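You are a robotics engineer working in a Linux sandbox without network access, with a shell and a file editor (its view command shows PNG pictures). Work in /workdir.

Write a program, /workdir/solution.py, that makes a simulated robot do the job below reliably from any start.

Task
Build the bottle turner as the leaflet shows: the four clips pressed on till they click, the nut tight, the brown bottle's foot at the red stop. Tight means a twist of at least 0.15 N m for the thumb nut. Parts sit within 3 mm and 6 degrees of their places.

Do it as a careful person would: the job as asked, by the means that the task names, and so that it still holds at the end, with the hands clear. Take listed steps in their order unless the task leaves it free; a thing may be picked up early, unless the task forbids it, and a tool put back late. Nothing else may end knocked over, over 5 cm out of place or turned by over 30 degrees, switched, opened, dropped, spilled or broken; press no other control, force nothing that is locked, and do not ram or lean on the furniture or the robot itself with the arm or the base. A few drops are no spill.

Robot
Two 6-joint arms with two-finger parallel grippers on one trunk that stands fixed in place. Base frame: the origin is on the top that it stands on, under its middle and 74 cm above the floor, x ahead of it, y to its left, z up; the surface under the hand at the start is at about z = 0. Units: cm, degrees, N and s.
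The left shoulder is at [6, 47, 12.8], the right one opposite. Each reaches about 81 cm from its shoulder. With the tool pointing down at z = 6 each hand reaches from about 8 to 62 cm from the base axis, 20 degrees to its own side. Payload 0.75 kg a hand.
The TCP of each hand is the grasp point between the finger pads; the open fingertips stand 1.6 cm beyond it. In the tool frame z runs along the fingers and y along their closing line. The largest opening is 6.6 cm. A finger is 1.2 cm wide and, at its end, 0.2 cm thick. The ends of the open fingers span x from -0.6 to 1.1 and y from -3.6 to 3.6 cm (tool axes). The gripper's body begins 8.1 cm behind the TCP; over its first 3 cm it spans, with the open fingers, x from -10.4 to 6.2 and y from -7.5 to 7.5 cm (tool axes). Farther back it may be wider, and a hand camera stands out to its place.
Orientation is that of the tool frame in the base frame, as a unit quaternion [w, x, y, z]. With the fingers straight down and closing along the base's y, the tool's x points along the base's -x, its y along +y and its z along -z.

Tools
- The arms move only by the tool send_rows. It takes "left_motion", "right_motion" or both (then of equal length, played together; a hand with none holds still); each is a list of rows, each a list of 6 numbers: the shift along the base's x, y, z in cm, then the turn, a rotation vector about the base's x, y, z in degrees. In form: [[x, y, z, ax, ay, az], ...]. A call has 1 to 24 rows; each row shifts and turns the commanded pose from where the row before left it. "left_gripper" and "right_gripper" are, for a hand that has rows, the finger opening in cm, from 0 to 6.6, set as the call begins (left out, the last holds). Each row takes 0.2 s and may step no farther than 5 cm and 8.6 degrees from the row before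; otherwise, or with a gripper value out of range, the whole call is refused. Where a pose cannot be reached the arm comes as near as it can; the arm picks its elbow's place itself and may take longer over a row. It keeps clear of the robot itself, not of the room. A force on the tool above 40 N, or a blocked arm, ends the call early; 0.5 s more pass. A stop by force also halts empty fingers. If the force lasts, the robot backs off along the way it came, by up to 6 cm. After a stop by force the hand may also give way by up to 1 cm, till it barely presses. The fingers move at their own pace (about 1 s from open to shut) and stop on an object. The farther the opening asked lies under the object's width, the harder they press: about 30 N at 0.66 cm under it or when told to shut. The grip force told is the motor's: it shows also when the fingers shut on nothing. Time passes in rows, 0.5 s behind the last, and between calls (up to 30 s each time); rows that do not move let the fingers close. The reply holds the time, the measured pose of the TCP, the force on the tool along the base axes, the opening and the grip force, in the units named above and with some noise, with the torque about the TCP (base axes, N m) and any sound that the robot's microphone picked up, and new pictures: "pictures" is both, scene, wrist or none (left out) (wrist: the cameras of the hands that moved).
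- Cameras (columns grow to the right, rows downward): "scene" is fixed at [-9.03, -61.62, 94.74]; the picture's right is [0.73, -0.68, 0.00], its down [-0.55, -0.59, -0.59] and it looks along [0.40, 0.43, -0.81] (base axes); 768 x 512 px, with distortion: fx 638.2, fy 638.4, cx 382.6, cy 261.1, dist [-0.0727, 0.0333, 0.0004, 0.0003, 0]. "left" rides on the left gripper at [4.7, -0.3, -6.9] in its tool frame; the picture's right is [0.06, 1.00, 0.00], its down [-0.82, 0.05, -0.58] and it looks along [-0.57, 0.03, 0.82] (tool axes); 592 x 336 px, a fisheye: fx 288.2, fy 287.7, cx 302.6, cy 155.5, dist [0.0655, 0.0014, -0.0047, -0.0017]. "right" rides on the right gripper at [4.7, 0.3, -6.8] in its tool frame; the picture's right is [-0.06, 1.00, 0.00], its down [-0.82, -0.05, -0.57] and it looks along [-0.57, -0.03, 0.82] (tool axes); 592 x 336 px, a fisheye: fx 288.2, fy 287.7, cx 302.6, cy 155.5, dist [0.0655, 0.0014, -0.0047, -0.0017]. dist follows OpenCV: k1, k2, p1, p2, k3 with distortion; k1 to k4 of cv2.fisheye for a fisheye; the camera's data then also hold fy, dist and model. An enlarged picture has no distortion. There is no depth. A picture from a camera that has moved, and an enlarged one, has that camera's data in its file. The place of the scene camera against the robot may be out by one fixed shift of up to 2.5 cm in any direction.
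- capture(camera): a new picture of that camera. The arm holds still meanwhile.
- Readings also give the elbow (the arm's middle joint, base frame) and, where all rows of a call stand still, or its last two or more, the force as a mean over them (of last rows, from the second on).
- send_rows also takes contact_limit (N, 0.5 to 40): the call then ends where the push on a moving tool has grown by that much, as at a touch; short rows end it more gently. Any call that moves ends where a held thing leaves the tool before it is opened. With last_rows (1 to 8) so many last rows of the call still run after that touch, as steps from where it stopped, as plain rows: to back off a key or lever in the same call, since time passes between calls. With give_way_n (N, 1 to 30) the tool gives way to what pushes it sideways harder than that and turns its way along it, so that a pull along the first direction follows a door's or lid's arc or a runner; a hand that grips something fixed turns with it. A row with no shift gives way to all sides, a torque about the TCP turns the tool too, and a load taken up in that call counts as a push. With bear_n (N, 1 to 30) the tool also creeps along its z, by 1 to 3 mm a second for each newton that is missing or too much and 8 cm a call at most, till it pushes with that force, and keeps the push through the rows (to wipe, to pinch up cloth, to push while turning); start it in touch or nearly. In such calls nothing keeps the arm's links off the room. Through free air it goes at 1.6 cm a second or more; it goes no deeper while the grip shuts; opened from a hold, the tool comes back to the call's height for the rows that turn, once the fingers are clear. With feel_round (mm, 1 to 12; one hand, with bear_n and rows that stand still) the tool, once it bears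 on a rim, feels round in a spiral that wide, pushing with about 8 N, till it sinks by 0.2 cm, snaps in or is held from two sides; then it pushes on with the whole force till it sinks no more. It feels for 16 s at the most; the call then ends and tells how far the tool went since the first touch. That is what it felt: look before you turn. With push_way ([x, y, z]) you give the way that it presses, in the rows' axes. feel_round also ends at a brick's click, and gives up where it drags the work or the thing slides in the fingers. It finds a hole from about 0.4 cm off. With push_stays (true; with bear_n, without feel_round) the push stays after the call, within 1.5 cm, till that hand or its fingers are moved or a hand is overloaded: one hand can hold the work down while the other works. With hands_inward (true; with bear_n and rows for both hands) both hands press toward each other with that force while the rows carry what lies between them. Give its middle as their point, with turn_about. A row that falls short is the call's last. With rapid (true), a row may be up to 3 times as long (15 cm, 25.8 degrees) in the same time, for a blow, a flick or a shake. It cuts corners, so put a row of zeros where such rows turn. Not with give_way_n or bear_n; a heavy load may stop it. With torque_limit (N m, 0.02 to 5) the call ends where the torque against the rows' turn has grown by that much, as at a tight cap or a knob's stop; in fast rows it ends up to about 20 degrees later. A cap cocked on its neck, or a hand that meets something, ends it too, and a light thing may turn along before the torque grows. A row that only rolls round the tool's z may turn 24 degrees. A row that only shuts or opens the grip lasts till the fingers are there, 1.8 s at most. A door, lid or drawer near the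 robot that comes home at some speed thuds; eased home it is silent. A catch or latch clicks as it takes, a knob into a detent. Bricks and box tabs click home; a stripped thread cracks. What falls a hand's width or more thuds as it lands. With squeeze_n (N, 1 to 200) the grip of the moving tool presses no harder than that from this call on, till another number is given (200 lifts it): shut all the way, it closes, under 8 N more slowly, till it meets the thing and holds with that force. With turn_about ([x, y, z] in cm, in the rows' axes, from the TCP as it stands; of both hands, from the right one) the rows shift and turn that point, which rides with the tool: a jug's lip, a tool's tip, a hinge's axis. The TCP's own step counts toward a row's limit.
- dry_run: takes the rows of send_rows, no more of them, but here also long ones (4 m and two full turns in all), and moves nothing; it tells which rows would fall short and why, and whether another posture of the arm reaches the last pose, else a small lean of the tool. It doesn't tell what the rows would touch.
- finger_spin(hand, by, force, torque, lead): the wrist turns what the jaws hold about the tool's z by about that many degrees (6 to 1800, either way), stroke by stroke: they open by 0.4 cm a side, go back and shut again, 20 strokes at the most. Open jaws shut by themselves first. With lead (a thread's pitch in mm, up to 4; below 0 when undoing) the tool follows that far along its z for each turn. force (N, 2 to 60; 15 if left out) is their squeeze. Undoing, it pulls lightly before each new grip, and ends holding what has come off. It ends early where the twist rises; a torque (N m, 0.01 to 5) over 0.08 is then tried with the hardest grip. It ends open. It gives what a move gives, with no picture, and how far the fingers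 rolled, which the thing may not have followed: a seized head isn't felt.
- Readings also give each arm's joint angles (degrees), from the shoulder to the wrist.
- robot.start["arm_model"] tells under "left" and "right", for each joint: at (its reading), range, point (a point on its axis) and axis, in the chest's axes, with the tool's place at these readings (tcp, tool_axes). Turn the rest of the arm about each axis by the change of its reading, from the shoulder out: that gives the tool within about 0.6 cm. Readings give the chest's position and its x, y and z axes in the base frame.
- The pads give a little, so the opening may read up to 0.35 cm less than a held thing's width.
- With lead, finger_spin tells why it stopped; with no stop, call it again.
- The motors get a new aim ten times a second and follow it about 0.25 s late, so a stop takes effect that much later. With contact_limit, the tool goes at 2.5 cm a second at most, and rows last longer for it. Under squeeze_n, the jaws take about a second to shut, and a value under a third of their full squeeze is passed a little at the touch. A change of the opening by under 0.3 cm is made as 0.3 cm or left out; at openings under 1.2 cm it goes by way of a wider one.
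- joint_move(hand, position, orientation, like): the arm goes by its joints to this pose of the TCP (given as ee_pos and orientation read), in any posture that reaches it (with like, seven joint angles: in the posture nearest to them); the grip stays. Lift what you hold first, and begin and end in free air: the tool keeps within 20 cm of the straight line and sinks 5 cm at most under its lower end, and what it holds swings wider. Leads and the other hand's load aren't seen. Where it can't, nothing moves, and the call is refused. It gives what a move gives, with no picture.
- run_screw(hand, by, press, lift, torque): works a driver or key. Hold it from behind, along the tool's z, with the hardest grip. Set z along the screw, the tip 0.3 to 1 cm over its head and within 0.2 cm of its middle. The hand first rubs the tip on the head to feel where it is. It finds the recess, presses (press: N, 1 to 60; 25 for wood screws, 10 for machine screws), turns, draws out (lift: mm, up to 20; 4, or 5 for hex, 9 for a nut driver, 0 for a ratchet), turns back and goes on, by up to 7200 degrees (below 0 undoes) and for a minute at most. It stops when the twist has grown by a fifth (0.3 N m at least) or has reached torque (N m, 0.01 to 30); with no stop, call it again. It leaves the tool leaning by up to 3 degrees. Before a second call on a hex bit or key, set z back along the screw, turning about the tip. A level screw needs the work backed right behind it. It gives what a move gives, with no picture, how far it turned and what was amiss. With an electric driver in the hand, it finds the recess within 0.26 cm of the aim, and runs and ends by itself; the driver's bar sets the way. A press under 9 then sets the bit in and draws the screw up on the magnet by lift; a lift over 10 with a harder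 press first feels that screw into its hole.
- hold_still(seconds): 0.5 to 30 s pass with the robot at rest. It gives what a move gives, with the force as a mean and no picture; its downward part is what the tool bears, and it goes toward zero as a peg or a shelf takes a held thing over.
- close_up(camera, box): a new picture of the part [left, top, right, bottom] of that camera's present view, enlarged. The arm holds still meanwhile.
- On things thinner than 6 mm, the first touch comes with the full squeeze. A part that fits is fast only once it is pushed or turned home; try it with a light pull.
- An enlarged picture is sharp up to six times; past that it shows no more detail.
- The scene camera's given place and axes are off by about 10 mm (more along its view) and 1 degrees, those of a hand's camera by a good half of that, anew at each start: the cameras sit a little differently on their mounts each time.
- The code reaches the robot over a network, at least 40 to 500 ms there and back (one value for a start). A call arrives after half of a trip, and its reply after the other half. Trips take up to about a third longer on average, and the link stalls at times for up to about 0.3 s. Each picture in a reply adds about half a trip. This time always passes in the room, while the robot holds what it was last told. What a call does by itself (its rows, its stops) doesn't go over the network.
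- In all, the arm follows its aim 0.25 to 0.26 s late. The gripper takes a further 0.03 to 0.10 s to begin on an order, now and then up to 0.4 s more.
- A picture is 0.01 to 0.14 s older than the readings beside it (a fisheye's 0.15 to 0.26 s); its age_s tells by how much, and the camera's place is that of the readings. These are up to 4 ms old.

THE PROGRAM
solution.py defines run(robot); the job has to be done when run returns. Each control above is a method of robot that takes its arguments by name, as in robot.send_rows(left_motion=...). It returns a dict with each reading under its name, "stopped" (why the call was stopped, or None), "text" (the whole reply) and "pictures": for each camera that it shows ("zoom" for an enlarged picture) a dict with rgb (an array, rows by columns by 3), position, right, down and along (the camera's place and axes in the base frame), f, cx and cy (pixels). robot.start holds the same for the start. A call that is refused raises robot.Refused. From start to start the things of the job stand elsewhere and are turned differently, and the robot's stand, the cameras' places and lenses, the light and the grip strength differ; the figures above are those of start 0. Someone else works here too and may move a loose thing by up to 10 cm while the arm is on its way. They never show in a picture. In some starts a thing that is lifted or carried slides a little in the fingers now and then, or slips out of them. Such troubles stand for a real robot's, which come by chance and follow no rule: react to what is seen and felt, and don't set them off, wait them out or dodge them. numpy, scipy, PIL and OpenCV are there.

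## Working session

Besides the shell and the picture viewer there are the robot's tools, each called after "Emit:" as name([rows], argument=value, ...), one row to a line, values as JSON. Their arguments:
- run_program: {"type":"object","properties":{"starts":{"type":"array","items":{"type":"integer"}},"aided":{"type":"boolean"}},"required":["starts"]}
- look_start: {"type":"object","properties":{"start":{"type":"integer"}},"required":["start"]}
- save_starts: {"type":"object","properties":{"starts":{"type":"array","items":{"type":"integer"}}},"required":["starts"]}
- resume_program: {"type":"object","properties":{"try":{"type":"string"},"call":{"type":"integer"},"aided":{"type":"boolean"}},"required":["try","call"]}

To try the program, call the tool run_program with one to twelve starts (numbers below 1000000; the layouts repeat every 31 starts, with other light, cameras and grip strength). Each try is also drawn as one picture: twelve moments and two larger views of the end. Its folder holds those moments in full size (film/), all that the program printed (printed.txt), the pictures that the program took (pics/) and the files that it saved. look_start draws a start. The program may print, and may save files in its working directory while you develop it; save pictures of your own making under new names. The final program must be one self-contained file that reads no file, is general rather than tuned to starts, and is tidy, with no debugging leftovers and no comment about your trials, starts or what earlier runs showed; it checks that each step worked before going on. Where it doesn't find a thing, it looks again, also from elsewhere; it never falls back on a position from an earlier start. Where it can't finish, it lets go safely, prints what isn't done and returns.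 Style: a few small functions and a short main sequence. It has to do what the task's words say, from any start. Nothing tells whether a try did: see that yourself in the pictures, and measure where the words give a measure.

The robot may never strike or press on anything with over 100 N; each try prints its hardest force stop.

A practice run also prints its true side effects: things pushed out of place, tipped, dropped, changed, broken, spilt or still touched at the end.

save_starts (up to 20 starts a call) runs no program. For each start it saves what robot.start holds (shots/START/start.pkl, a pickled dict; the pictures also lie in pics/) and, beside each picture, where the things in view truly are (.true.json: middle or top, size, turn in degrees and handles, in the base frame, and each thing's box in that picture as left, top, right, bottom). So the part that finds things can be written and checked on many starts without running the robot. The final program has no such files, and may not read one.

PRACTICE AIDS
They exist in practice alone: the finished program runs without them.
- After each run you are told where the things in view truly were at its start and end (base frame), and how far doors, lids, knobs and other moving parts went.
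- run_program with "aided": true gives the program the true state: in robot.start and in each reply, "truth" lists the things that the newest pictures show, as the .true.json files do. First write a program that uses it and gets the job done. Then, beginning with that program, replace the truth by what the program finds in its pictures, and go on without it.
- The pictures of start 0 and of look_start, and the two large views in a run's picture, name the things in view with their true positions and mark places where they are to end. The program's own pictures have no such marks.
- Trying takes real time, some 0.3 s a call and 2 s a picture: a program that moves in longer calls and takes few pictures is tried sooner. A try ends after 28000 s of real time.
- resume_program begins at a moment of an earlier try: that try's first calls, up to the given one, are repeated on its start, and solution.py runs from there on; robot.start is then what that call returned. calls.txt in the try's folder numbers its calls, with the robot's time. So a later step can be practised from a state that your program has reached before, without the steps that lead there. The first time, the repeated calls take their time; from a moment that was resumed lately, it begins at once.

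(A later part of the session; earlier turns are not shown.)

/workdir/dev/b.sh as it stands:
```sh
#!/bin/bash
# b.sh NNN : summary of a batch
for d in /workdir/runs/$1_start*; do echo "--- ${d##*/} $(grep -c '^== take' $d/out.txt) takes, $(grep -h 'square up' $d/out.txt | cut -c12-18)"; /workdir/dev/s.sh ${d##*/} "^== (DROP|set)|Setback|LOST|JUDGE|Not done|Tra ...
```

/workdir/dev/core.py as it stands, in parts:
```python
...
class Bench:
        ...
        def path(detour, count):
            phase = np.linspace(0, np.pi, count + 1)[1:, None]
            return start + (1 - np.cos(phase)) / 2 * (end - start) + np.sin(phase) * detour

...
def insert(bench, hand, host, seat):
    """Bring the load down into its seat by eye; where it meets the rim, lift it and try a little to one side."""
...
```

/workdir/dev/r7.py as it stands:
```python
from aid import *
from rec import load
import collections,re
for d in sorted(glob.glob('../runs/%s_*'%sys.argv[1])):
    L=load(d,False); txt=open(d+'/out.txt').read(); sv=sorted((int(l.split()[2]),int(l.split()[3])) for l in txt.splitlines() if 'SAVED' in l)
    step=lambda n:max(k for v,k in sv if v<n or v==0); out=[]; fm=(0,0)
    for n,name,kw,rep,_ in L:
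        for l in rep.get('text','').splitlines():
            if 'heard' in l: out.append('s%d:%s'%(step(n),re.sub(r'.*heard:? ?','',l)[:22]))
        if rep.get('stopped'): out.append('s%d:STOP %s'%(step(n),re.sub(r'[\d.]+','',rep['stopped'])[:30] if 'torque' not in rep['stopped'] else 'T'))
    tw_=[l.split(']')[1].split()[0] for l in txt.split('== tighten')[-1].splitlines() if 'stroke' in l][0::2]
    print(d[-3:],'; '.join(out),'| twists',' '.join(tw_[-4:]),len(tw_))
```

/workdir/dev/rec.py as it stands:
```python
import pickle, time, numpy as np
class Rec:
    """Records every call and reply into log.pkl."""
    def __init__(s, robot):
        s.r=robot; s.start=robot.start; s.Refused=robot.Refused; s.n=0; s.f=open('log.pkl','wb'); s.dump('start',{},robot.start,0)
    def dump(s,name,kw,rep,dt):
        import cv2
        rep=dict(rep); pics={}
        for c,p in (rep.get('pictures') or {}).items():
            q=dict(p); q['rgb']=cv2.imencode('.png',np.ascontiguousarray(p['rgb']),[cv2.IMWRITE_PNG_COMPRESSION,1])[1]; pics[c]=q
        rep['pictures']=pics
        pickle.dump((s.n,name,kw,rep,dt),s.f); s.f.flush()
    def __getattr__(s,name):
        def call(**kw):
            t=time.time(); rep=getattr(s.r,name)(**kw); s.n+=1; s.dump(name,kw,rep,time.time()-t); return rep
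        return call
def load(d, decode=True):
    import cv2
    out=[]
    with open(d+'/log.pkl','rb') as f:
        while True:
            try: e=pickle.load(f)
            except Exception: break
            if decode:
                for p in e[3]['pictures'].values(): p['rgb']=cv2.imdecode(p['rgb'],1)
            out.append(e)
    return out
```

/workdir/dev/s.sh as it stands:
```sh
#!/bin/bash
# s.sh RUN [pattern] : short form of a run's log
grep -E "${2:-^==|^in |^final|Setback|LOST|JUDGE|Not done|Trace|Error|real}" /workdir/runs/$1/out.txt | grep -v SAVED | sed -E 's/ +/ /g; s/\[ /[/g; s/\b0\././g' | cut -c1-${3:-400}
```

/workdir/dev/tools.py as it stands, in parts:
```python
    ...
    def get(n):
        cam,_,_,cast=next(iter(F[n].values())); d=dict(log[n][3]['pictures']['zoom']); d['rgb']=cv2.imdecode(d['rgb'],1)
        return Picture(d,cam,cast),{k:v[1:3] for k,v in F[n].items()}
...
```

Emit:
run_program(starts=[136,137,138,139,140,141,142,143,144,145,149,180], aided=true)

```text
start 136: the program ran to its end; ended at 1455 s after 813 calls; force stops 0; side effects: none; picture: runs/054_start136/film.png
truly, at the start (base frame, cm): turner base middle [32.5, 5.6, 2.3], turned -84.0 degrees; bearing block middle [18.1, 34.1, 2.5], turned -77.0 degrees; bearing block middle [18.2, 27.2, 2.5], turned -125.0 degrees; bearing block middle [35.6, 38.2, 2.5], turned -76.0 degrees; bearing block middle [43.9, 25.1, 2.5], turned -78.0 degrees; roller middle [43.8, 39.2, 2.3], turned -88.0 degrees; roller middle [50.2, 39.5, 2.3], turned -88.0 degrees; small brown bottle middle [54.3, -32.3, 3.7], turned -73.0 degrees; stop peg middle [36.4, -22.3, 4.7], turned 79.0 degrees; hopper post middle [35.1, -28.9, 7.2], turned -101.0 degrees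; hopper arm middle [26.2, -29.0, 0.6], turned 179.0 degrees; sand hopper middle [33.7, -36.6, 3.7], turned 79.0 degrees; catch pan middle [15.0, -20.4, 1.5], turned -98.0 degrees; bearing clip middle [35.7, 44.9, 0.7], turned -84.0 degrees; bearing clip middle [33.5, 26.3, 0.7], turned -86.0 degrees; bearing clip middle [22.9, 33.0, 0.7], turned -86.0 degrees
truly, at the end (base frame, cm): turner base middle [32.5, 5.6, 2.3], turned -84.0 degrees; bearing block middle [33.5, 2.3, 3.7], turned -84.0 degrees; bearing block middle [31.7, 19.0, 3.7], turned -84.0 degrees; bearing block middle [28.3, 1.7, 3.7], turned -84.0 degrees; bearing block middle [26.4, 18.4, 3.7], turned 96.0 degrees; roller middle [32.7, 10.5, 5.4], turned -83.0 degrees; roller middle [27.3, 10.1, 5.4], turned -84.0 degrees; small brown bottle middle [30.5, 5.5, 8.7], turned -83.0 degrees; stop peg middle [29.3, 16.3, 5.4], turned 176.0 degrees; hopper post middle [38.7, -1.6, 7.9], turned -84.0 degrees; hopper arm middle [34.8, -2.0, 13.3], turned -84.0 degrees; sand hopper middle [31.2, -2.3, 14.5], turned 109.0 degrees; catch pan middle [31.6, -4.5, 2.7], turned -84.0 degrees; bearing clip middle [33.6, 2.3, 6.0], turned -84.0 degrees; bearing clip middle [31.7, 19.0, 6.0], turned -84.0 degrees; bearing clip middle [28.2, 1.7, 6.0], turned -84.0 degrees

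start 137: the program ran to its end; ended at 1890 s after 1044 calls; force stops 0; side effects: none; picture: runs/054_start137/film.png
truly, at the start (base frame, cm): turner base middle [32.4, 6.8, 2.3], turned -109.0 degrees; bearing block middle [38.1, 34.1, 2.5], turned -79.0 degrees; bearing block middle [19.3, 42.2, 2.5], turned -120.0 degrees; bearing block middle [35.8, 26.8, 2.5], turned -91.0 degrees; bearing block middle [36.0, 30.2, 2.5], turned -80.0 degrees; roller middle [44.9, 37.2, 2.3], turned -90.0 degrees; roller middle [51.3, 37.3, 2.3], turned -90.0 degrees; small brown bottle middle [56.2, -32.0, 3.7], turned -112.0 degrees; stop peg middle [36.5, -22.4, 4.7], turned 84.0 degrees; hopper post middle [35.8, -29.1, 7.2], turned -96.0 degrees; hopper arm middle [13.2, -25.0, 0.6], turned 168.0 degrees; sand hopper middle [34.9, -36.8, 3.7], turned 84.0 degrees; catch pan middle [25.9, -22.1, 1.5], turned -70.0 degrees; bearing clip middle [27.5, 50.7, 0.7], turned -128.0 degrees; bearing clip middle [24.6, 43.2, 0.7], turned -63.0 degrees; bearing clip middle [30.1, 35.4, 0.7], turned -68.0 degrees
truly, at the end (base frame, cm): turner base middle [32.5, 6.8, 2.3], turned -109.0 degrees; bearing block middle [37.4, 19.3, 3.7], turned -109.0 degrees; bearing block middle [32.3, 21.1, 3.7], turned -109.0 degrees; bearing block middle [32.0, 3.4, 3.8], turned -109.0 degrees; bearing block middle [26.9, 5.1, 3.8], turned -109.0 degrees; roller middle [34.8, 11.2, 5.4], turned -108.0 degrees; roller middle [29.5, 13.1, 5.4], turned 71.0 degrees; small brown bottle middle [30.5, 7.5, 8.6], turned -109.0 degrees; stop peg middle [34.1, 17.9, 5.4], turned 154.0 degrees; hopper post middle [35.1, -2.3, 7.9], turned -109.0 degrees; hopper arm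 middle [31.4, -0.9, 13.3], turned -112.0 degrees; sand hopper middle [28.0, 0.4, 14.5], turned 127.0 degrees; catch pan middle [27.4, -2.0, 2.7], turned -109.0 degrees; bearing clip middle [37.4, 19.3, 6.0], turned -109.0 degrees; bearing clip middle [32.2, 3.3, 6.1], turned -108.0 degrees; bearing clip middle [26.7, 5.2, 6.1], turned -108.0 degrees

start 138: the program ran to its end; ended at 1395 s after 813 calls; force stops 0; side effects: none; picture: runs/054_start138/film.png
truly, at the start (base frame, cm): turner base middle [34.2, 4.1, 2.3], turned -115.0 degrees; bearing block middle [18.6, 44.2, 2.5], turned -96.0 degrees; bearing block middle [22.2, 36.6, 2.5], turned -90.0 degrees; bearing block middle [30.3, 36.4, 2.5], turned -59.0 degrees; bearing block middle [31.6, 30.6, 2.5], turned -86.0 degrees; roller middle [39.5, 37.8, 2.3], turned -77.0 degrees; roller middle [45.7, 39.3, 2.3], turned -77.0 degrees; small brown bottle middle [54.2, -32.6, 3.7], turned -92.0 degrees; stop peg middle [35.8, -26.8, 4.7], turned 92.0 degrees; hopper post middle [36.0, -33.5, 7.2], turned -88.0 degrees; hopper arm middle [24.3, -27.5, 0.6], turned 150.0 degrees; sand hopper middle [36.2, -41.3, 3.7], turned 92.0 degrees; catch pan middle [14.9, -13.4, 1.5], turned -77.0 degrees; bearing clip middle [24.6, 49.5, 0.7], turned -84.0 degrees; bearing clip middle [25.5, 43.6, 0.7], turned -82.0 degrees; bearing clip middle [33.9, 24.7, 0.7], turned -92.0 degrees
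truly, at the end (base frame, cm): turner base middle [34.2, 4.1, 2.3], turned -115.0 degrees; bearing block middle [35.6, 18.2, 3.7], turned -115.0 degrees; bearing block middle [28.5, 2.9, 3.7], turned -115.0 degrees; bearing block middle [40.4, 15.9, 3.7], turned -114.0 degrees; bearing block middle [33.4, 0.7, 3.8], turned -115.0 degrees; roller middle [36.9, 8.2, 5.4], turned -114.0 degrees; roller middle [32.0, 10.5, 5.4], turned -115.0 degrees; small brown bottle middle [32.4, 4.9, 8.6], turned -114.0 degrees; stop peg middle [37.0, 14.9, 5.4], turned 166.0 degrees; hopper post middle [35.8, -5.3, 7.9], turned -115.0 degrees; hopper arm middle [32.2, -3.6, 13.3], turned -116.0 degrees; sand hopper middle [28.9, -2.0, 14.5], turned 155.0 degrees; catch pan middle [28.2, -4.1, 2.7], turned -115.0 degrees; bearing clip middle [33.5, 0.6, 6.1], turned -115.0 degrees; bearing clip middle [28.5, 3.0, 6.0], turned -114.0 degrees; bearing clip middle [40.4, 15.9, 6.0], turned -114.0 degrees

start 139: the program ran to its end; ended at 1646 s after 863 calls; force stops 0; side effects: none; picture: runs/054_start139/film.png
truly, at the start (base frame, cm): turner base middle [36.4, -6.7, 2.3], turned -82.0 degrees; bearing block middle [28.4, 40.0, 2.5], turned -93.0 degrees; bearing block middle [18.3, 17.8, 2.5], turned -101.0 degrees; bearing block middle [28.5, 28.1, 2.5], turned -97.0 degrees; bearing block middle [19.9, 6.8, 2.5], turned -64.0 degrees; roller middle [37.0, 27.5, 2.3], turned -95.0 degrees; roller middle [43.4, 26.9, 2.3], turned -95.0 degrees; small brown bottle middle [45.3, -41.4, 3.7], turned -91.0 degrees; stop peg middle [35.5, -28.6, 4.7], turned 82.0 degrees; hopper post middle [34.5, -35.2, 7.2], turned -98.0 degrees; hopper arm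 middle [25.0, -46.5, 0.6], turned 156.0 degrees; sand hopper middle [33.4, -42.9, 3.7], turned 82.0 degrees; catch pan middle [17.9, -31.8, 1.5], turned -81.0 degrees; bearing clip middle [14.4, 35.4, 0.7], turned -124.0 degrees; bearing clip middle [27.8, 35.1, 0.7], turned -67.0 degrees; bearing clip middle [19.3, 22.6, 0.7], turned -77.0 degrees
truly, at the end (base frame, cm): turner base middle [36.4, -6.7, 2.3], turned -82.0 degrees; bearing block middle [30.0, 5.9, 3.7], turned -82.0 degrees; bearing block middle [35.2, 6.7, 3.7], turned -82.0 degrees; bearing block middle [32.2, -10.7, 3.7], turned -82.0 degrees; bearing block middle [37.5, -9.9, 3.8], turned -82.0 degrees; roller middle [36.5, -1.7, 5.4], turned -82.0 degrees; roller middle [31.1, -2.5, 5.4], turned -82.0 degrees; small brown bottle middle [34.5, -7.0, 8.7], turned -82.0 degrees; stop peg middle [32.9, 3.9, 5.4], turned 160.0 degrees; hopper post middle [42.8, -13.7, 7.9], turned -82.0 degrees; hopper arm middle [38.9, -14.2, 13.3], turned -83.0 degrees; sand hopper middle [35.2, -14.6, 14.5], turned 112.0 degrees; catch pan middle [35.8, -16.8, 2.7], turned -82.0 degrees; bearing clip middle [37.7, -9.9, 6.1], turned -82.0 degrees; bearing clip middle [30.0, 5.9, 6.0], turned -82.0 degrees; bearing clip middle [35.2, 6.7, 6.0], turned 98.0 degrees

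start 140: the program ran to its end; ended at 1522 s after 876 calls; force stops 0; side effects: none; picture: runs/054_start140/film.png
truly, at the start (base frame, cm): turner base middle [34.2, 1.4, 2.3], turned -88.0 degrees; bearing block middle [35.9, 47.9, 2.5], turned -121.0 degrees; bearing block middle [18.9, 31.1, 2.5], turned -72.0 degrees; bearing block middle [39.9, 20.2, 2.5], turned -84.0 degrees; bearing block middle [23.6, 22.5, 2.5], turned -122.0 degrees; roller middle [44.2, 39.6, 2.3], turned -86.0 degrees; roller middle [50.6, 40.1, 2.3], turned -86.0 degrees; small brown bottle middle [47.0, -30.8, 3.7], turned -99.0 degrees; stop peg middle [34.3, -25.1, 4.7], turned 82.0 degrees; hopper post middle [33.4, -31.8, 7.2], turned -98.0 degrees; hopper arm middle [23.0, -35.5, 0.6], turned 165.0 degrees; sand hopper middle [32.3, -39.5, 3.7], turned 82.0 degrees; catch pan middle [20.1, -18.9, 1.5], turned -106.0 degrees; bearing clip middle [36.1, 35.1, 0.7], turned -86.0 degrees; bearing clip middle [32.9, 28.3, 0.7], turned -69.0 degrees; bearing clip middle [26.2, 34.0, 0.7], turned -119.0 degrees
truly, at the end (base frame, cm): turner base middle [34.2, 1.4, 2.3], turned -88.0 degrees; bearing block middle [29.2, 14.6, 3.7], turned -88.0 degrees; bearing block middle [29.6, -2.2, 3.7], turned -88.0 degrees; bearing block middle [34.9, -2.0, 3.7], turned -88.0 degrees; bearing block middle [34.4, 14.8, 3.7], turned -88.0 degrees; roller middle [34.8, 6.4, 5.4], turned -88.0 degrees; roller middle [29.3, 6.1, 5.4], turned -88.0 degrees; small brown bottle middle [32.2, 1.4, 8.7], turned -88.0 degrees; stop peg middle [31.9, 12.3, 5.4], turned 150.0 degrees; hopper post middle [39.8, -6.3, 7.9], turned -88.0 degrees; hopper arm middle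 [35.9, -6.3, 13.3], turned -89.0 degrees; sand hopper middle [32.2, -6.3, 14.5], turned 116.0 degrees; catch pan middle [32.4, -8.7, 2.7], turned -88.0 degrees; bearing clip middle [35.0, -2.0, 6.0], turned -87.0 degrees; bearing clip middle [29.2, 14.6, 6.0], turned -88.0 degrees; bearing clip middle [29.6, -2.2, 6.0], turned -88.0 degrees

start 141: the program ran to its end; ended at 1639 s after 881 calls; force stops 0; side effects: none; picture: runs/054_start141/film.png
truly, at the start (base frame, cm): turner base middle [33.5, 7.7, 2.3], turned -90.0 degrees; bearing block middle [32.1, 50.1, 2.5], turned -121.0 degrees; bearing block middle [32.8, 42.5, 2.5], turned -119.0 degrees; bearing block middle [30.3, 33.4, 2.5], turned -75.0 degrees; bearing block middle [28.4, 28.5, 2.5], turned -60.0 degrees; roller middle [42.2, 39.3, 2.3], turned -83.0 degrees; roller middle [48.5, 40.1, 2.3], turned -83.0 degrees; small brown bottle middle [48.2, -34.1, 3.7], turned -70.0 degrees; stop peg middle [35.6, -23.3, 4.7], turned 79.0 degrees; hopper post middle [34.4, -29.8, 7.2], turned -101.0 degrees; hopper arm middle [18.3, -32.1, 0.6], turned -175.0 degrees; sand hopper middle [32.9, -37.5, 3.7], turned 79.0 degrees; catch pan middle [13.9, -9.8, 1.5], turned -113.0 degrees; bearing clip middle [31.0, 36.9, 0.7], turned -97.0 degrees; bearing clip middle [19.0, 39.1, 0.7], turned -120.0 degrees; bearing clip middle [18.4, 27.1, 0.7], turned -89.0 degrees
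truly, at the end (base frame, cm): turner base middle [33.5, 7.7, 2.3], turned -90.0 degrees; bearing block middle [29.0, 21.1, 3.7], turned -91.0 degrees; bearing block middle [34.2, 21.1, 3.7], turned -90.0 degrees; bearing block middle [28.8, 4.3, 3.7], turned -91.0 degrees; bearing block middle [34.2, 4.3, 3.8], turned -90.0 degrees; roller middle [34.3, 12.5, 5.4], turned -90.0 degrees; roller middle [28.8, 12.5, 5.4], turned -91.0 degrees; small brown bottle middle [31.5, 7.7, 8.6], turned -90.0 degrees; stop peg middle [31.6, 18.8, 5.4], turned 171.0 degrees; hopper post middle [38.8, -0.1, 7.9], turned -90.0 degrees; hopper arm middle [34.9, -0.1, 13.3], turned -91.0 degrees; sand hopper middle [31.2, -0.1, 14.5], turned 129.0 degrees; catch pan middle [31.5, -2.3, 2.7], turned -91.0 degrees; bearing clip middle [28.7, 4.3, 6.0], turned -90.0 degrees; bearing clip middle [34.3, 4.3, 6.1], turned 88.0 degrees; bearing clip middle [34.2, 21.1, 6.0], turned -90.0 degrees

start 142: the program ran to its end; ended at 1782 s after 894 calls; force stops 0; side effects: none; picture: runs/054_start142/film.png
truly, at the start (base frame, cm): turner base middle [29.5, 6.2, 2.3], turned -70.0 degrees; bearing block middle [29.7, 49.6, 2.5], turned -115.0 degrees; bearing block middle [28.3, 41.7, 2.5], turned -77.0 degrees; bearing block middle [29.1, 32.7, 2.5], turned -77.0 degrees; bearing block middle [30.7, 26.3, 2.5], turned -81.0 degrees; roller middle [42.8, 35.8, 2.3], turned -58.0 degrees; roller middle [48.2, 39.2, 2.3], turned -58.0 degrees; small brown bottle middle [44.5, -33.0, 3.7], turned -90.0 degrees; stop peg middle [36.2, -22.6, 4.7], turned 83.0 degrees; hopper post middle [35.4, -29.2, 7.2], turned -97.0 degrees; hopper arm middle [27.4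, -39.4, 0.6], turned -171.0 degrees; sand hopper middle [34.4, -36.9, 3.7], turned 83.0 degrees; catch pan middle [18.5, -19.7, 1.5], turned -84.0 degrees; bearing clip middle [19.0, 34.9, 0.7], turned -94.0 degrees; bearing clip middle [10.9, 26.3, 0.7], turned -95.0 degrees; bearing clip middle [30.5, 35.8, 0.7], turned -89.0 degrees
truly, at the end (base frame, cm): turner base middle [29.5, 6.9, 2.3], turned -68.0 degrees; bearing block middle [25.1, 19.6, 3.7], turned 112.0 degrees; bearing block middle [20.2, 17.6, 3.7], turned -68.0 degrees; bearing block middle [26.5, 2.0, 3.7], turned -68.0 degrees; bearing block middle [31.5, 4.1, 3.8], turned -68.0 degrees; roller middle [28.5, 11.7, 5.4], turned -68.0 degrees; roller middle [23.3, 9.8, 5.4], turned -68.0 degrees; small brown bottle middle [27.7, 6.2, 8.6], turned -67.0 degrees; stop peg middle [23.6, 16.4, 5.4], turned 154.0 degrees; hopper post middle [37.5, 1.7, 7.9], turned -68.0 degrees; hopper arm middle [33.8, 0.3, 13.3], turned -70.0 degrees; sand hopper middle [30.3, -1.0, 14.5], turned 116.0 degrees; catch pan middle [31.4, -3.0, 2.7], turned -68.0 degrees; bearing clip middle [31.6, 4.1, 6.1], turned 112.0 degrees; bearing clip middle [26.5, 2.0, 6.0], turned -68.0 degrees; bearing clip middle [25.2, 19.6, 6.0], turned -67.0 degrees

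start 143: the program ran to its end; ended at 1294 s after 818 calls; force stops 0; side effects: none; picture: runs/054_start143/film.png
truly, at the start (base frame, cm): turner base middle [30.7, 3.2, 2.3], turned -85.0 degrees; bearing block middle [35.7, 40.0, 2.5], turned -118.0 degrees; bearing block middle [38.3, 30.3, 2.5], turned -125.0 degrees; bearing block middle [19.1, 34.8, 2.5], turned -83.0 degrees; bearing block middle [31.7, 29.6, 2.5], turned -78.0 degrees; roller middle [46.3, 38.7, 2.3], turned -103.0 degrees; roller middle [52.5, 37.3, 2.3], turned -103.0 degrees; small brown bottle middle [47.3, -36.6, 3.7], turned -94.0 degrees; stop peg middle [37.0, -21.5, 4.7], turned 90.0 degrees; hopper post middle [36.9, -28.2, 7.2], turned -90.0 degrees; hopper arm middle [26.1, -37.1, 0.6], turned 170.0 degrees; sand hopper middle [36.9, -36.0, 3.7], turned 90.0 degrees; catch pan middle [29.3, -21.7, 1.5], turned -98.0 degrees; bearing clip middle [28.7, 44.2, 0.7], turned -68.0 degrees; bearing clip middle [17.5, 28.1, 0.7], turned -81.0 degrees; bearing clip middle [14.3, 32.7, 0.7], turned -70.0 degrees
truly, at the end (base frame, cm): turner base middle [30.7, 3.2, 2.3], turned -85.0 degrees; bearing block middle [26.4, -0.6, 3.7], turned 95.0 degrees; bearing block middle [24.9, 16.1, 3.7], turned -85.0 degrees; bearing block middle [30.1, 16.6, 3.7], turned -84.0 degrees; bearing block middle [31.7, -0.1, 3.7], turned -84.0 degrees; roller middle [31.0, 8.1, 5.4], turned 96.0 degrees; roller middle [25.6, 7.7, 5.4], turned 95.0 degrees; small brown bottle middle [28.8, 3.1, 8.7], turned -84.0 degrees; stop peg middle [27.7, 14.0, 5.4], turned -171.0 degrees; hopper post middle [36.9, -4.0, 7.9], turned -85.0 degrees; hopper arm middle [33.0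, -4.4, 13.3], turned -85.0 degrees; sand hopper middle [29.4, -4.6, 14.5], turned 125.0 degrees; catch pan middle [29.7, -6.9, 2.7], turned -85.0 degrees; bearing clip middle [26.4, -0.6, 6.0], turned -85.0 degrees; bearing clip middle [24.9, 16.1, 6.0], turned -85.0 degrees; bearing clip middle [31.8, -0.1, 6.0], turned 95.0 degrees

start 144: the program ran to its end; ended at 1332 s after 819 calls; force stops 0; side effects: none; picture: runs/054_start144/film.png
truly, at the start (base frame, cm): turner base middle [36.3, 3.9, 2.3], turned -94.0 degrees; bearing block middle [28.3, 50.8, 2.5], turned -114.0 degrees; bearing block middle [19.6, 27.1, 2.5], turned -80.0 degrees; bearing block middle [28.8, 37.7, 2.5], turned -99.0 degrees; bearing block middle [29.1, 24.1, 2.5], turned -84.0 degrees; roller middle [36.4, 34.1, 2.3], turned -89.0 degrees; roller middle [42.8, 34.2, 2.3], turned -89.0 degrees; small brown bottle middle [45.7, -35.7, 3.7], turned -99.0 degrees; stop peg middle [35.0, -25.1, 4.7], turned 80.0 degrees; hopper post middle [33.8, -31.7, 7.2], turned -100.0 degrees; hopper arm middle [24.7, -38.0, 0.6], turned -164.0 degrees; sand hopper middle [32.5, -39.4, 3.7], turned 80.0 degrees; catch pan middle [13.6, -10.2, 1.5], turned -114.0 degrees; bearing clip middle [33.8, 49.5, 0.7], turned -113.0 degrees; bearing clip middle [13.3, 28.0, 0.7], turned -120.0 degrees; bearing clip middle [22.6, 35.2, 0.7], turned -56.0 degrees
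truly, at the end (base frame, cm): turner base middle [36.3, 3.9, 2.3], turned -94.0 degrees; bearing block middle [31.4, 0.9, 3.7], turned 85.0 degrees; bearing block middle [36.6, 0.5, 3.7], turned -94.0 degrees; bearing block middle [38.0, 17.2, 3.7], turned -94.0 degrees; bearing block middle [32.7, 17.6, 3.7], turned -95.0 degrees; roller middle [37.3, 8.7, 5.4], turned -94.0 degrees; roller middle [32.0, 9.4, 5.4], turned -95.0 degrees; small brown bottle middle [34.3, 4.1, 8.7], turned -95.0 degrees; stop peg middle [35.1, 15.0, 5.4], turned 165.0 degrees; hopper post middle [41.0, -4.3, 7.9], turned -94.0 degrees; hopper arm middle [37.1, -3.8, 13.3], turned -97.0 degrees; sand hopper middle [33.4, -3.4, 14.5], turned 124.0 degrees; catch pan middle [33.4, -5.9, 2.7], turned -95.0 degrees; bearing clip middle [38.0, 17.2, 6.0], turned 85.0 degrees; bearing clip middle [36.6, 0.5, 6.0], turned -94.0 degrees; bearing clip middle [31.4, 0.9, 6.0], turned -93.0 degrees

start 145: the program ran to its end; ended at 1451 s after 895 calls; force stops 1, the hardest at 49 N; side effects: none; picture: runs/054_start145/film.png
truly, at the start (base frame, cm): turner base middle [35.8, -3.5, 2.3], turned -79.0 degrees; bearing block middle [30.7, 40.1, 2.5], turned -60.0 degrees; bearing block middle [30.4, 33.2, 2.5], turned -113.0 degrees; bearing block middle [24.7, 26.6, 2.5], turned -94.0 degrees; bearing block middle [18.5, 7.0, 2.5], turned -59.0 degrees; roller middle [37.4, 28.3, 2.3], turned -90.0 degrees; roller middle [43.8, 28.3, 2.3], turned -90.0 degrees; small brown bottle middle [51.7, -44.9, 3.7], turned -126.0 degrees; stop peg middle [36.1, -35.3, 4.7], turned 90.0 degrees; hopper post middle [36.1, -42.0, 7.2], turned -90.0 degrees; hopper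 arm middle [25.4, -44.0, 0.6], turned -179.0 degrees; sand hopper middle [36.2, -49.8, 3.7], turned 90.0 degrees; catch pan middle [17.1, -23.5, 1.5], turned -102.0 degrees; bearing clip middle [17.5, 33.7, 0.7], turned -110.0 degrees; bearing clip middle [23.9, 31.4, 0.7], turned -70.0 degrees; bearing clip middle [20.3, 12.1, 0.7], turned -110.0 degrees
truly, at the end (base frame, cm): turner base middle [35.8, -3.6, 2.3], turned -79.0 degrees; bearing block middle [31.8, -7.8, 3.7], turned -80.0 degrees; bearing block middle [28.8, 8.8, 3.7], turned -80.0 degrees; bearing block middle [34.0, 9.7, 3.7], turned -79.0 degrees; bearing block middle [37.1, -6.8, 3.7], turned -79.0 degrees; roller middle [35.6, 1.4, 5.4], turned -79.0 degrees; roller middle [30.2, 0.6, 5.4], turned -80.0 degrees; small brown bottle middle [33.8, -3.8, 8.7], turned -79.0 degrees; stop peg middle [31.8, 6.9, 5.4], turned 147.0 degrees; hopper post middle [42.5, -10.2, 7.9], turned -79.0 degrees; hopper arm middle [38.7, -10.9, 13.3], turned -80.0 degrees; sand hopper middle [35.1, -11.5, 14.5], turned 170.0 degrees; catch pan middle [35.6, -13.7, 2.7], turned -79.0 degrees; bearing clip middle [37.1, -6.7, 6.0], turned 101.0 degrees; bearing clip middle [31.8, -7.8, 6.0], turned 100.0 degrees; bearing clip middle [34.0, 9.7, 6.0], turned -79.0 degrees

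start 149: the program ran to its end; ended at 1459 s after 879 calls; force stops 0; side effects: none; picture: runs/054_start149/film.png
truly, at the start (base frame, cm): turner base middle [36.2, 6.9, 2.3], turned -65.0 degrees; bearing block middle [30.7, 46.4, 2.5], turned -60.0 degrees; bearing block middle [19.3, 41.2, 2.5], turned -116.0 degrees; bearing block middle [28.4, 36.9, 2.5], turned -125.0 degrees; bearing block middle [29.4, 29.1, 2.5], turned -86.0 degrees; roller middle [39.7, 37.8, 2.3], turned -75.0 degrees; roller middle [45.9, 39.5, 2.3], turned -75.0 degrees; small brown bottle middle [54.1, -31.9, 3.7], turned -83.0 degrees; stop peg middle [34.1, -19.4, 4.7], turned 95.0 degrees; hopper post middle [34.7, -26.1, 7.2], turned -85.0 degrees; hopper arm middle [27.0, -37.9, 0.6], turned -176.0 degrees; sand hopper middle [35.4, -33.8, 3.7], turned 95.0 degrees; catch pan middle [14.8, -15.1, 1.5], turned -121.0 degrees; bearing clip middle [18.0, 46.4, 0.7], turned -57.0 degrees; bearing clip middle [31.3, 32.6, 0.7], turned -85.0 degrees; bearing clip middle [20.2, 35.5, 0.7], turned -117.0 degrees
truly, at the end (base frame, cm): turner base middle [36.2, 6.9, 2.3], turned -65.0 degrees; bearing block middle [31.2, 19.3, 3.7], turned -65.0 degrees; bearing block middle [26.4, 17.1, 3.7], turned -66.0 degrees; bearing block middle [33.3, 1.8, 3.7], turned 114.0 degrees; bearing block middle [38.2, 4.1, 3.8], turned -65.0 degrees; roller middle [34.8, 11.6, 5.4], turned -65.0 degrees; roller middle [29.8, 9.4, 5.4], turned -66.0 degrees; small brown bottle middle [34.4, 6.0, 8.6], turned -65.0 degrees; stop peg middle [29.8, 16.1, 5.4], turned -169.0 degrees; hopper post middle [44.3, 2.0, 7.9], turned -65.0 degrees; hopper arm middle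 [40.7, 0.4, 13.3], turned -66.0 degrees; sand hopper middle [37.4, -1.1, 14.5], turned 129.0 degrees; catch pan middle [38.5, -3.1, 2.7], turned -65.0 degrees; bearing clip middle [38.3, 4.1, 6.1], turned 114.0 degrees; bearing clip middle [31.2, 19.3, 6.0], turned -65.0 degrees; bearing clip middle [33.2, 1.8, 6.0], turned -66.0 degrees

start 180: the program ran to its end; ended at 1440 s after 850 calls; force stops 0; side effects: none; picture: runs/054_start180/film.png
truly, at the start (base frame, cm): turner base middle [36.2, 6.8, 2.3], turned -66.0 degrees; bearing block middle [30.7, 46.4, 2.5], turned -60.0 degrees; bearing block middle [19.3, 41.2, 2.5], turned -116.0 degrees; bearing block middle [28.4, 36.8, 2.5], turned -125.0 degrees; bearing block middle [29.4, 29.0, 2.5], turned -86.0 degrees; roller middle [39.7, 37.8, 2.3], turned -75.0 degrees; roller middle [45.9, 39.4, 2.3], turned -75.0 degrees; small brown bottle middle [54.0, -32.0, 3.7], turned -83.0 degrees; stop peg middle [34.0, -19.4, 4.7], turned 95.0 degrees; hopper post middle [34.7, -26.1, 7.2], turned -85.0 degrees; hopper arm middle [27.0, -37.9, 0.6], turned -176.0 degrees; sand hopper middle [35.4, -33.8, 3.7], turned 95.0 degrees; catch pan middle [14.8, -15.1, 1.5], turned -121.0 degrees; bearing clip middle [18.0, 46.4, 0.7], turned -57.0 degrees; bearing clip middle [31.3, 32.6, 0.7], turned -85.0 degrees; bearing clip middle [20.2, 35.5, 0.7], turned -117.0 degrees
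truly, at the end (base frame, cm): turner base middle [36.2, 6.8, 2.3], turned -66.0 degrees; bearing block middle [33.3, 1.8, 3.7], turned -66.0 degrees; bearing block middle [26.4, 17.1, 3.7], turned -66.0 degrees; bearing block middle [31.2, 19.3, 3.7], turned 115.0 degrees; bearing block middle [38.2, 4.0, 3.8], turned -65.0 degrees; roller middle [34.8, 11.7, 5.4], turned -65.0 degrees; roller middle [29.8, 9.4, 5.4], turned -66.0 degrees; small brown bottle middle [34.3, 6.1, 8.6], turned -65.0 degrees; stop peg middle [29.8, 16.0, 5.4], turned 175.0 degrees; hopper post middle [44.3, 2.0, 7.9], turned -66.0 degrees; hopper arm middle [40.7, 0.4, 13.3], turned -66.0 degrees; sand hopper middle [37.4, -1.1, 14.5], turned 130.0 degrees; catch pan middle [38.5, -3.0, 2.7], turned -66.0 degrees; bearing clip middle [38.4, 4.1, 6.1], turned 114.0 degrees; bearing clip middle [31.2, 19.3, 6.0], turned -66.0 degrees; bearing clip middle [33.3, 1.8, 6.0], turned 115.0 degrees
```

```bash
cd /workdir; dev/b.sh 054; for d in runs/054_*; do echo "$(basename $d) $(grep '== tighten' $d/out.txt | cut -c12-28 | tr '\n' ' ') | $(grep '  pull' $d/out.txt | cut -c3-22 | tr '\n' ';')"; done; python3 dev/r7.py 054 2>/dev/null | tail -20 | cut -c1-200
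```

```text
--- 054_start136 17 takes,  0.2893
JUDGE(mm) 15 arm -0,-2,-1 y0 t1; hopp -1,-1,-1 t1; 
--- 054_start137 19 takes,  0.5335
== set down hopper arm [16. -18. .6]
Setback: the hopper arm didn't go in.
JUDGE(mm) 15 arm -2,-2,-1 y-3 t1; hopp -3,-2,-1 t1 !!; clip 0,-4,0 y1 t4 !!
--- 054_start138 17 takes,  0.2209
JUDGE(mm) 15 arm 0,-2,-1 y-1 t1; hopp -0,-2,-1 t1; 
--- 054_start139 21 takes,  0.2274
Setback: the clip isn't where it was.
Setback: the clip can't be brought to its place as it is held.
== set down clip [16. -9. .]
Setback: the clip needs another grip.
== set down clip [16. 9. .]
== set down hopper arm [16. -18. .6]
JUDGE(mm) 15 arm -0,-2,-1 y-1 t1; hopp -1,-3,-1 t1 !!; 
--- 054_start140 19 takes,  0.2391
Setback: the thumb nut isn't where it was.
== set down thumb nut [16. -27. .]
JUDGE(mm) 15 arm -0,-2,-1 y-1 t1; hopp -2,-3,-1 t1 !!; 
--- 054_start141 19 takes,  -0.041
Setback: the clip isn't where it was.
== set down clip [16. 27. .]
JUDGE(mm) 15 arm 0,-3,-1 y-1 t1; hopp 0,-3,-1 t1 !!; 
--- 054_start142 19 takes,  0.3002
== set down hopper arm [24. -18. .6]
JUDGE(mm) 15 roll 2,3,0 y0 t15 !!; arm -1,-1,-1 y-2 t1; hopp -2,-2,-1 t1; clip -0,3,0 y0 t4 !!; 
--- 054_start143 18 takes,  0.1787
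JUDGE(mm) 15 arm -0,-0,-1 y0 t1; hopp -1,0,-1 t1; 
--- 054_start144 19 takes,  0.4486
LOST thumb nut [14.83 -31.66 3.69] 
JUDGE(mm) 15 arm -2,-3,-1 y-3 t1 !!; hopp -3,-4,-1 t1 !!; 
--- 054_start145 20 takes,  0.2658
 0.1256
Setback: the hopper arm can't be brought to its place as it is held.
== set down hopper arm [16. -27. .6]
Setback: the hopper arm needs another grip.
Setback: the hopper didn't stay in its place.
JUDGE(mm) 15 arm -1,-2,-1 y-1 t1; hopp -2,-2,-1 t1; 
--- 054_start149 22 takes,  0.0242
      2 == set down clip [16. 27. .]
Setback: the catch pan isn't where it was.
== set down thumb nut [16. -18. .]
JUDGE(mm) 15 arm -0,-3,-1 y-1 t1 !!; hopp -0,-3,-1 t1 !!; 
--- 054_start180 19 takes,  0.1417
== set down clip [16. 18. .]
== set down thumb nut [24. -18. .]
JUDGE(mm) 15 arm -1,-1,-1 y0 t1; hopp -1,-1,-1 t1; clip -0,3,0 y0 t4 !!; 
054_start136 cost 0.6 lean 18   | pull 0.30 idle 0.04 ;
054_start137 cost 0.3 lean 12   | pull 0.30 idle 0.04 ;
054_start138 cost 0.2 lean 6 6  | pull 0.36 idle 0.05 ;
054_start139 cost 0.1 lean 6 7  | pull 0.27 idle 0.03 ;
054_start140 cost 0.3 lean 12   | pull 0.25 idle 0.02 ;
054_start141 cost 1.1 lean 29   | pull 0.31 idle 0.06 ;
054_start142 cost 0.9 lean 24   | pull 0.24 idle 0.06 ;pull 0.23 idle 0.06 ;
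054_start143 cost 0.3 lean 12   | pull 0.33 idle 0.01 ;
054_start144 cost 0.6 lean 18   | pull 0.26 idle 0.00 ;
054_start145 cost 0.2 lean 12   | pull 0.34 idle 0.01 ;
054_start149 cost 1.6 lean 36   | pull 0.28 idle 0.00 ;
054_start180 cost 1.6 lean 36   | pull 0.27 idle 0.00 ;
```

```bash
cd /workdir; cat dev/s.sh; grep -n "hopper\b" runs/054_start145/out.txt | head; n=$(grep -n "== take hopper " runs/054_start145/out.txt | grep -v "hopper arm\|hopper post" | head -1 | cut -d: -f1); tail -n +$n runs/054_start145/out.txt | cut -c1-170 | head -90; grep -n -i "force" runs/054_start145/calls.txt | head -5 | cut -c1-300
```

```text
#!/bin/bash
# s.sh RUN [pattern] : short form of a run's log
grep -E "${2:-^==|^in |^final|Setback|LOST|JUDGE|Not done|Trace|Error|real}" /workdir/runs/$1/out.txt | grep -v SAVED | sed -E 's/ +/ /g; s/\[ /[/g; s/\b0\././g' | cut -c1-${3:-400}
456:== take hopper post right cost 0.0 lean 6 2.2 3.8000000000000003 [ 36.16 -42.21   0.5 ] 784.5 478
463:== insert hopper post effort 0.0 488
536:== take hopper arm right cost 1.2 lean 6 3 4.6 [ 25.78 -48.1    0.6 ] 906.1 563
543:== insert hopper arm effort 0.3 574
617:Setback: the hopper arm can't be brought to its place as it is held.
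618:== insert hopper arm effort inf 638
619:== set down hopper arm [ 16.  -27.    0.6]
626:Setback: the hopper arm needs another grip.
627:== take hopper arm right cost 0.9 lean 6 3 4.6 [ 16.  -27.    0.6] 1035.1 651
634:== insert hopper arm effort 0.3 660
== take hopper right cost 0.0 lean 0 5 6.6 [ 36.3  -49.73   0.5 ] 1361.7 829
see 0.87 0.88 390 [ 0.14  0.04 -0.01 -0.03  0.08  1.63]
  settle 1 [0.01 0.06 0.05]
see 0.87 0.87 477 [ 0.04  0.02 -0.06  0.02  0.16  0.1 ]
  settle 1 [-0.06 -0.04  0.  ]
  settle 1 [0.04 0.01 0.07]
grip 4.9 [-0.04 -0.01 -0.07  0.25  0.02 -0.2 ]
== insert hopper effort 0.0 838
held 0.75 0.74 419 [ 0.01 -0.02 -0.03  0.21  0.57  0.18] 
base 0.98 0.98 0.36 0.06 [ 0.13 -0.13 -0.08 -0.11 -0.04 -0.1 ]
host 0.96 0.86 83 0.04 [-0.14  0.17  0.01  4.65  0.31 -2.02]
  hover [ 0.05 -0.07  4.11 -0.27  0.03 -0.25]
held 0.77 0.76 419 [ 0.01 -0.01 -0.    0.12  0.12  0.05] 
base 0.99 0.99 0.35 0.06 [ 0.05  0.12 -0.06  0.02  0.05 -0.11]
host 0.90 0.81 88 0.04 [-0.04  0.17  0.02  2.66 -0.04 -1.21]
  hover [-0.08  0.03  2.93  0.06  0.15 -0.51]
held 0.76 0.75 419 [-0.   -0.    0.   -0.   -0.02  0.09] 
base 0.87 0.89 0.42 0.06 [-0.07 -0.08 -0.09 -0.09  0.1   0.09]
host 0.96 0.86 64 0.08 [-0.01  0.2  -0.01  4.74 -0.28 -1.87]
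  hover [ 0.02 -0.03  2.56  0.12 -0.13  0.1 ]
  settle 0 [-0.04 -0.01 -0.11]
  sink 0 [ 0.01 -0.01  2.2   0.12 -0.13  0.02] [4.8, 7.0, 4.7]  
  sink 0 [-0.02 -0.01  1.56  0.18 -0.03  0.06] [2.1, 4.1, 7.0]  
  sink 0 [-0.02  0.14  1.45  0.16 -0.29  0.08] [7.4, 8.6, 12.0]  
  sink 4 [-0.1   0.3   1.36  0.38 -0.15  0.08] [-2.0, 2.9, 14.8]  
  sink 0 [-0.08  0.3   1.35  0.32 -0.25  0.5 ] [1.9, 5.5, 19.9]  
  sink 4 [-0.19 -0.08  0.09  0.07  0.7   0.15] [-1.5, -0.5, 3.2]  
held 0.81 0.79 419 [ 0.02  0.    0.   -0.01  0.23  0.08] 
base 0.99 0.99 0.35 0.06 [ 0.02  0.01 -0.1  -0.11  0.07  0.01]
host 0.93 0.95 44 0.19 [ 0.06  0.1  -0.03 -0.34  0.07 -1.42]
in [-0.23 -0.05  0.07  0.07  0.87  0.06]
  square up 0.26589364008025634
base 0.86 0.88 0.41 0.06 [-0.03 -0.04 -0.05 -0.09  0.08  0.01]
host 0.96 0.94 108 0.20 [-0.05  0.   -0.29  6.54  0.98 -2.28]
final 0.72 0.61 383 [-0.03 -0.05 -0.54  0.17  0.8   0.19] 0.71 [-0.55 -0.1  -0.5   0.07  6.37  1.67]
base 0.99 0.99 0.37 0.05 [ 0.03  0.01 -0.06 -0.05  0.09 -0.03]
host 0.96 0.95 129 0.12 [-0.    0.04 -0.13  2.45  0.84 -0.94]
final 0.88 0.72 339 [-0.06  0.11 -0.5  -0.11  0.43  0.2 ] 0.83 [-0.32  0.52 -0.53  4.05  3.42 -2.47]
Setback: the hopper didn't stay in its place.
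== take hopper right cost 0.0 lean 0 5 6.6 [ 35.64 -10.98  10.69] 1406.1 861
see 0.72 0.65 396 [ 0.03 -0.03  0.13  0.13 -0.1   0.04]
  settle 1 [ 0.04  0.01 -0.04]
see 0.68 0.62 496 [-0.28 -0.07  0.44 -0.21 -0.11 -0.57]
  settle 1 [ 0.05 -0.05  0.12]
  settle 1 [ 0.03 -0.08 -0.05]
grip 4.84 [ 0.05 -0.11  0.04  0.22  0.2  -0.13]
== insert hopper effort 0.0 870
held 0.71 0.52 401 [ 0.31  0.   -0.22  0.91  4.38 -0.06] 
base 0.98 0.99 0.35 0.06 [-0.   -0.   -0.07 -0.11  0.05  0.02]
host 0.91 0.80 127 0.05 [-0.03  0.01  0.03  0.86 -0.13 -0.25]
  hover [ 0.04 -0.03  3.75  0.19  0.09  0.05]
held 0.76 0.74 398 [ 0.05 -0.04 -0.03  0.43  0.41 -0.15] 
base 0.99 0.98 0.35 0.06 [-0.03  0.03 -0.06 -0.05  0.07  0.  ]
host 0.87 0.78 152 0.04 [-0.05  0.04  0.06  3.55 -0.46 -0.57]
  hover [-0.03 -0.09  3.1  -0.31  0.03 -0.22]
held 0.76 0.67 398 [ 0.01 -0.    0.    0.04  0.05 -0.05] 
base 0.99 0.99 0.35 0.06 [ 0.03 -0.   -0.07 -0.05  0.05 -0.02]
host 0.88 0.80 133 0.04 [-0.08  0.07  0.06  4.18 -0.46 -0.43]
  hover [ 0.03  0.03  2.44  0.06 -0.15 -0.33]
  settle 0 [ 0.01 -0.04  0.01]
  sink 0 [-0.01 -0.12  1.95 -0.25  0.03  0.05] [3.5, 3.5, 4.1]  
  sink 0 [-0.   -0.08  1.48 -0.15 -0.03  0.08] [7.7, 7.8, 6.1]  
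  sink 0 [-0.01  0.1   1.32 -0.08 -0.35  0.25] [6.7, 7.7, 10.9]  
  sink 0 [ 0.12  0.24  1.31  0.1  -0.72  0.16] [1.0, 2.9, 18.3]  
  sink 4 [ 0.14  0.3   1.25  0.2  -0.78  0.17] [-1.1, 0.7, 13.0]  
  sink 0 [-0.06 -0.07  0.32 -0.21  0.54  0.14] [-2.9, -1.8, 0.9]  
  sink 0 [ 0.04 -0.02 -0.01 -0.09  0.07  0.07] [9.6, 11.8, 2.8]  
held 0.82 0.81 401 [ 0.08  0.02 -0.01 -0.22  0.86  0.07] 
base 0.99 0.98 0.34 0.06 [ 0.02  0.06 -0.05 -0.03  0.05  0.03]
host 0.96 0.90 65 0.07 [ 0.03  0.03 -0.02  0.65  0.07 -1.15]
in [-0.07 -0.02  0.06  0.09  0.94  0.72]
  square up 0.12563218743017743
base 0.89 0.88 0.40 0.06 [-0.03 -0.07 -0.08 -0.06  0.1   0.  ]
host 0.83 0.80 129 0.15 [ 0.02 -0.06 -0.06  1.1   0.79 -0.87]
final 0.63 0.56 387 [-0.06 -0.14 -0.32 -1.6   0.    0.01] 0.59 
JUDGE(mm) 15 bloc -0,-1,0 y-1 t1; bloc -1,1,0 y-1 t0; bloc 0,2,0 y0 t0; bloc -0,1,0 y0 t2; roll 1,2,0 y0 t14; roll -2,-1,0 y-1 t10; bott -1,-0,0 y0 t2; peg -1,1,0 t0; pos
real 1569 s
```

```bash
cd /workdir; cat dev/r7.py; cat dev/ov.py | head -30; python3 - <<'E'
import sys; sys.path.insert(0,'/workdir/dev')
from rec import load
L=load('runs/054_start145')
for i,c in enumerate(L):
    r=c[2] if isinstance(c,(list,tuple)) else c.get('reply')
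    if isinstance(r,dict) and r.get('stopped'): print(i,c[0] if isinstance(c,(list,tuple)) else c.get('name'),r['clock'],r['stopped'][:200])
E
```

```text
from aid import *
from rec import load
import collections,re
for d in sorted(glob.glob('../runs/%s_*'%sys.argv[1])):
    L=load(d,False); txt=open(d+'/out.txt').read(); sv=sorted((int(l.split()[2]),int(l.split()[3])) for l in txt.splitlines() if 'SAVED' in l)
    step=lambda n:max(k for v,k in sv if v<n or v==0); out=[]; fm=(0,0)
    for n,name,kw,rep,_ in L:
        for l in rep.get('text','').splitlines():
            if 'heard' in l: out.append('s%d:%s'%(step(n),re.sub(r'.*heard:? ?','',l)[:22]))
        if rep.get('stopped'): out.append('s%d:STOP %s'%(step(n),re.sub(r'[\d.]+','',rep['stopped'])[:30] if 'torque' not in rep['stopped'] else 'T'))
    tw_=[l.split(']')[1].split()[0] for l in txt.split('== tighten')[-1].splitlines() if 'stroke' in l][0::2]
    print(d[-3:],'; '.join(out),'| twists',' '.join(tw_[-4:]),len(tw_))
"""ov.py RUN call call ... : close-ups with the outlines of the fits that the program made on them (needs fits.pkl)"""
from aid import *
from tools import overlay,montage,load
run=sys.argv[1]; want=[int(a) for a in sys.argv[2:] if a.isdigit()]; crop=[a for a in sys.argv[2:] if a.startswith('c')]
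log={e[0]:e for e in load('../runs/'+run,False)}; F={}
with open('../runs/%s/fits.pkl'%run,'rb') as f:
    while True:
        try: n,name,cam,pose,score,cast=pickle.load(f)
        except Exception: break
        F.setdefault(n,{}); old=F[n].get(name)
        if old is None or score>old[2]+.07: F[n][name]=(cam,pose,score,cast)
ims=[];lab=[]
for n in want:
    while log[n][1]!='close_up': n+=1
    d=dict(log[n][3]['pictures']['zoom']); d['rgb']=cv2.imdecode(d['rgb'],1); fs=F.get(n,{})
    cam,_,_,cast=next(iter(fs.values())) if fs else (np.eye(4),0,0,(0,0)); P=Picture(d,cam,cast)
    items=[(ALL[k].shape,v[1]) for k,v in fs.items() if not(crop and k in('base','leaflet'))]
    ims.append(overlay(P,items,3,int(crop[0][1:])) if crop else overlay(P,items,1)); lab.append(str(n))
montage(ims,'../tmp/m.png',min(len(ims),4 if crop else 3),1 if crop else min(1,2.3/min(len(ims),3)),lab)
```

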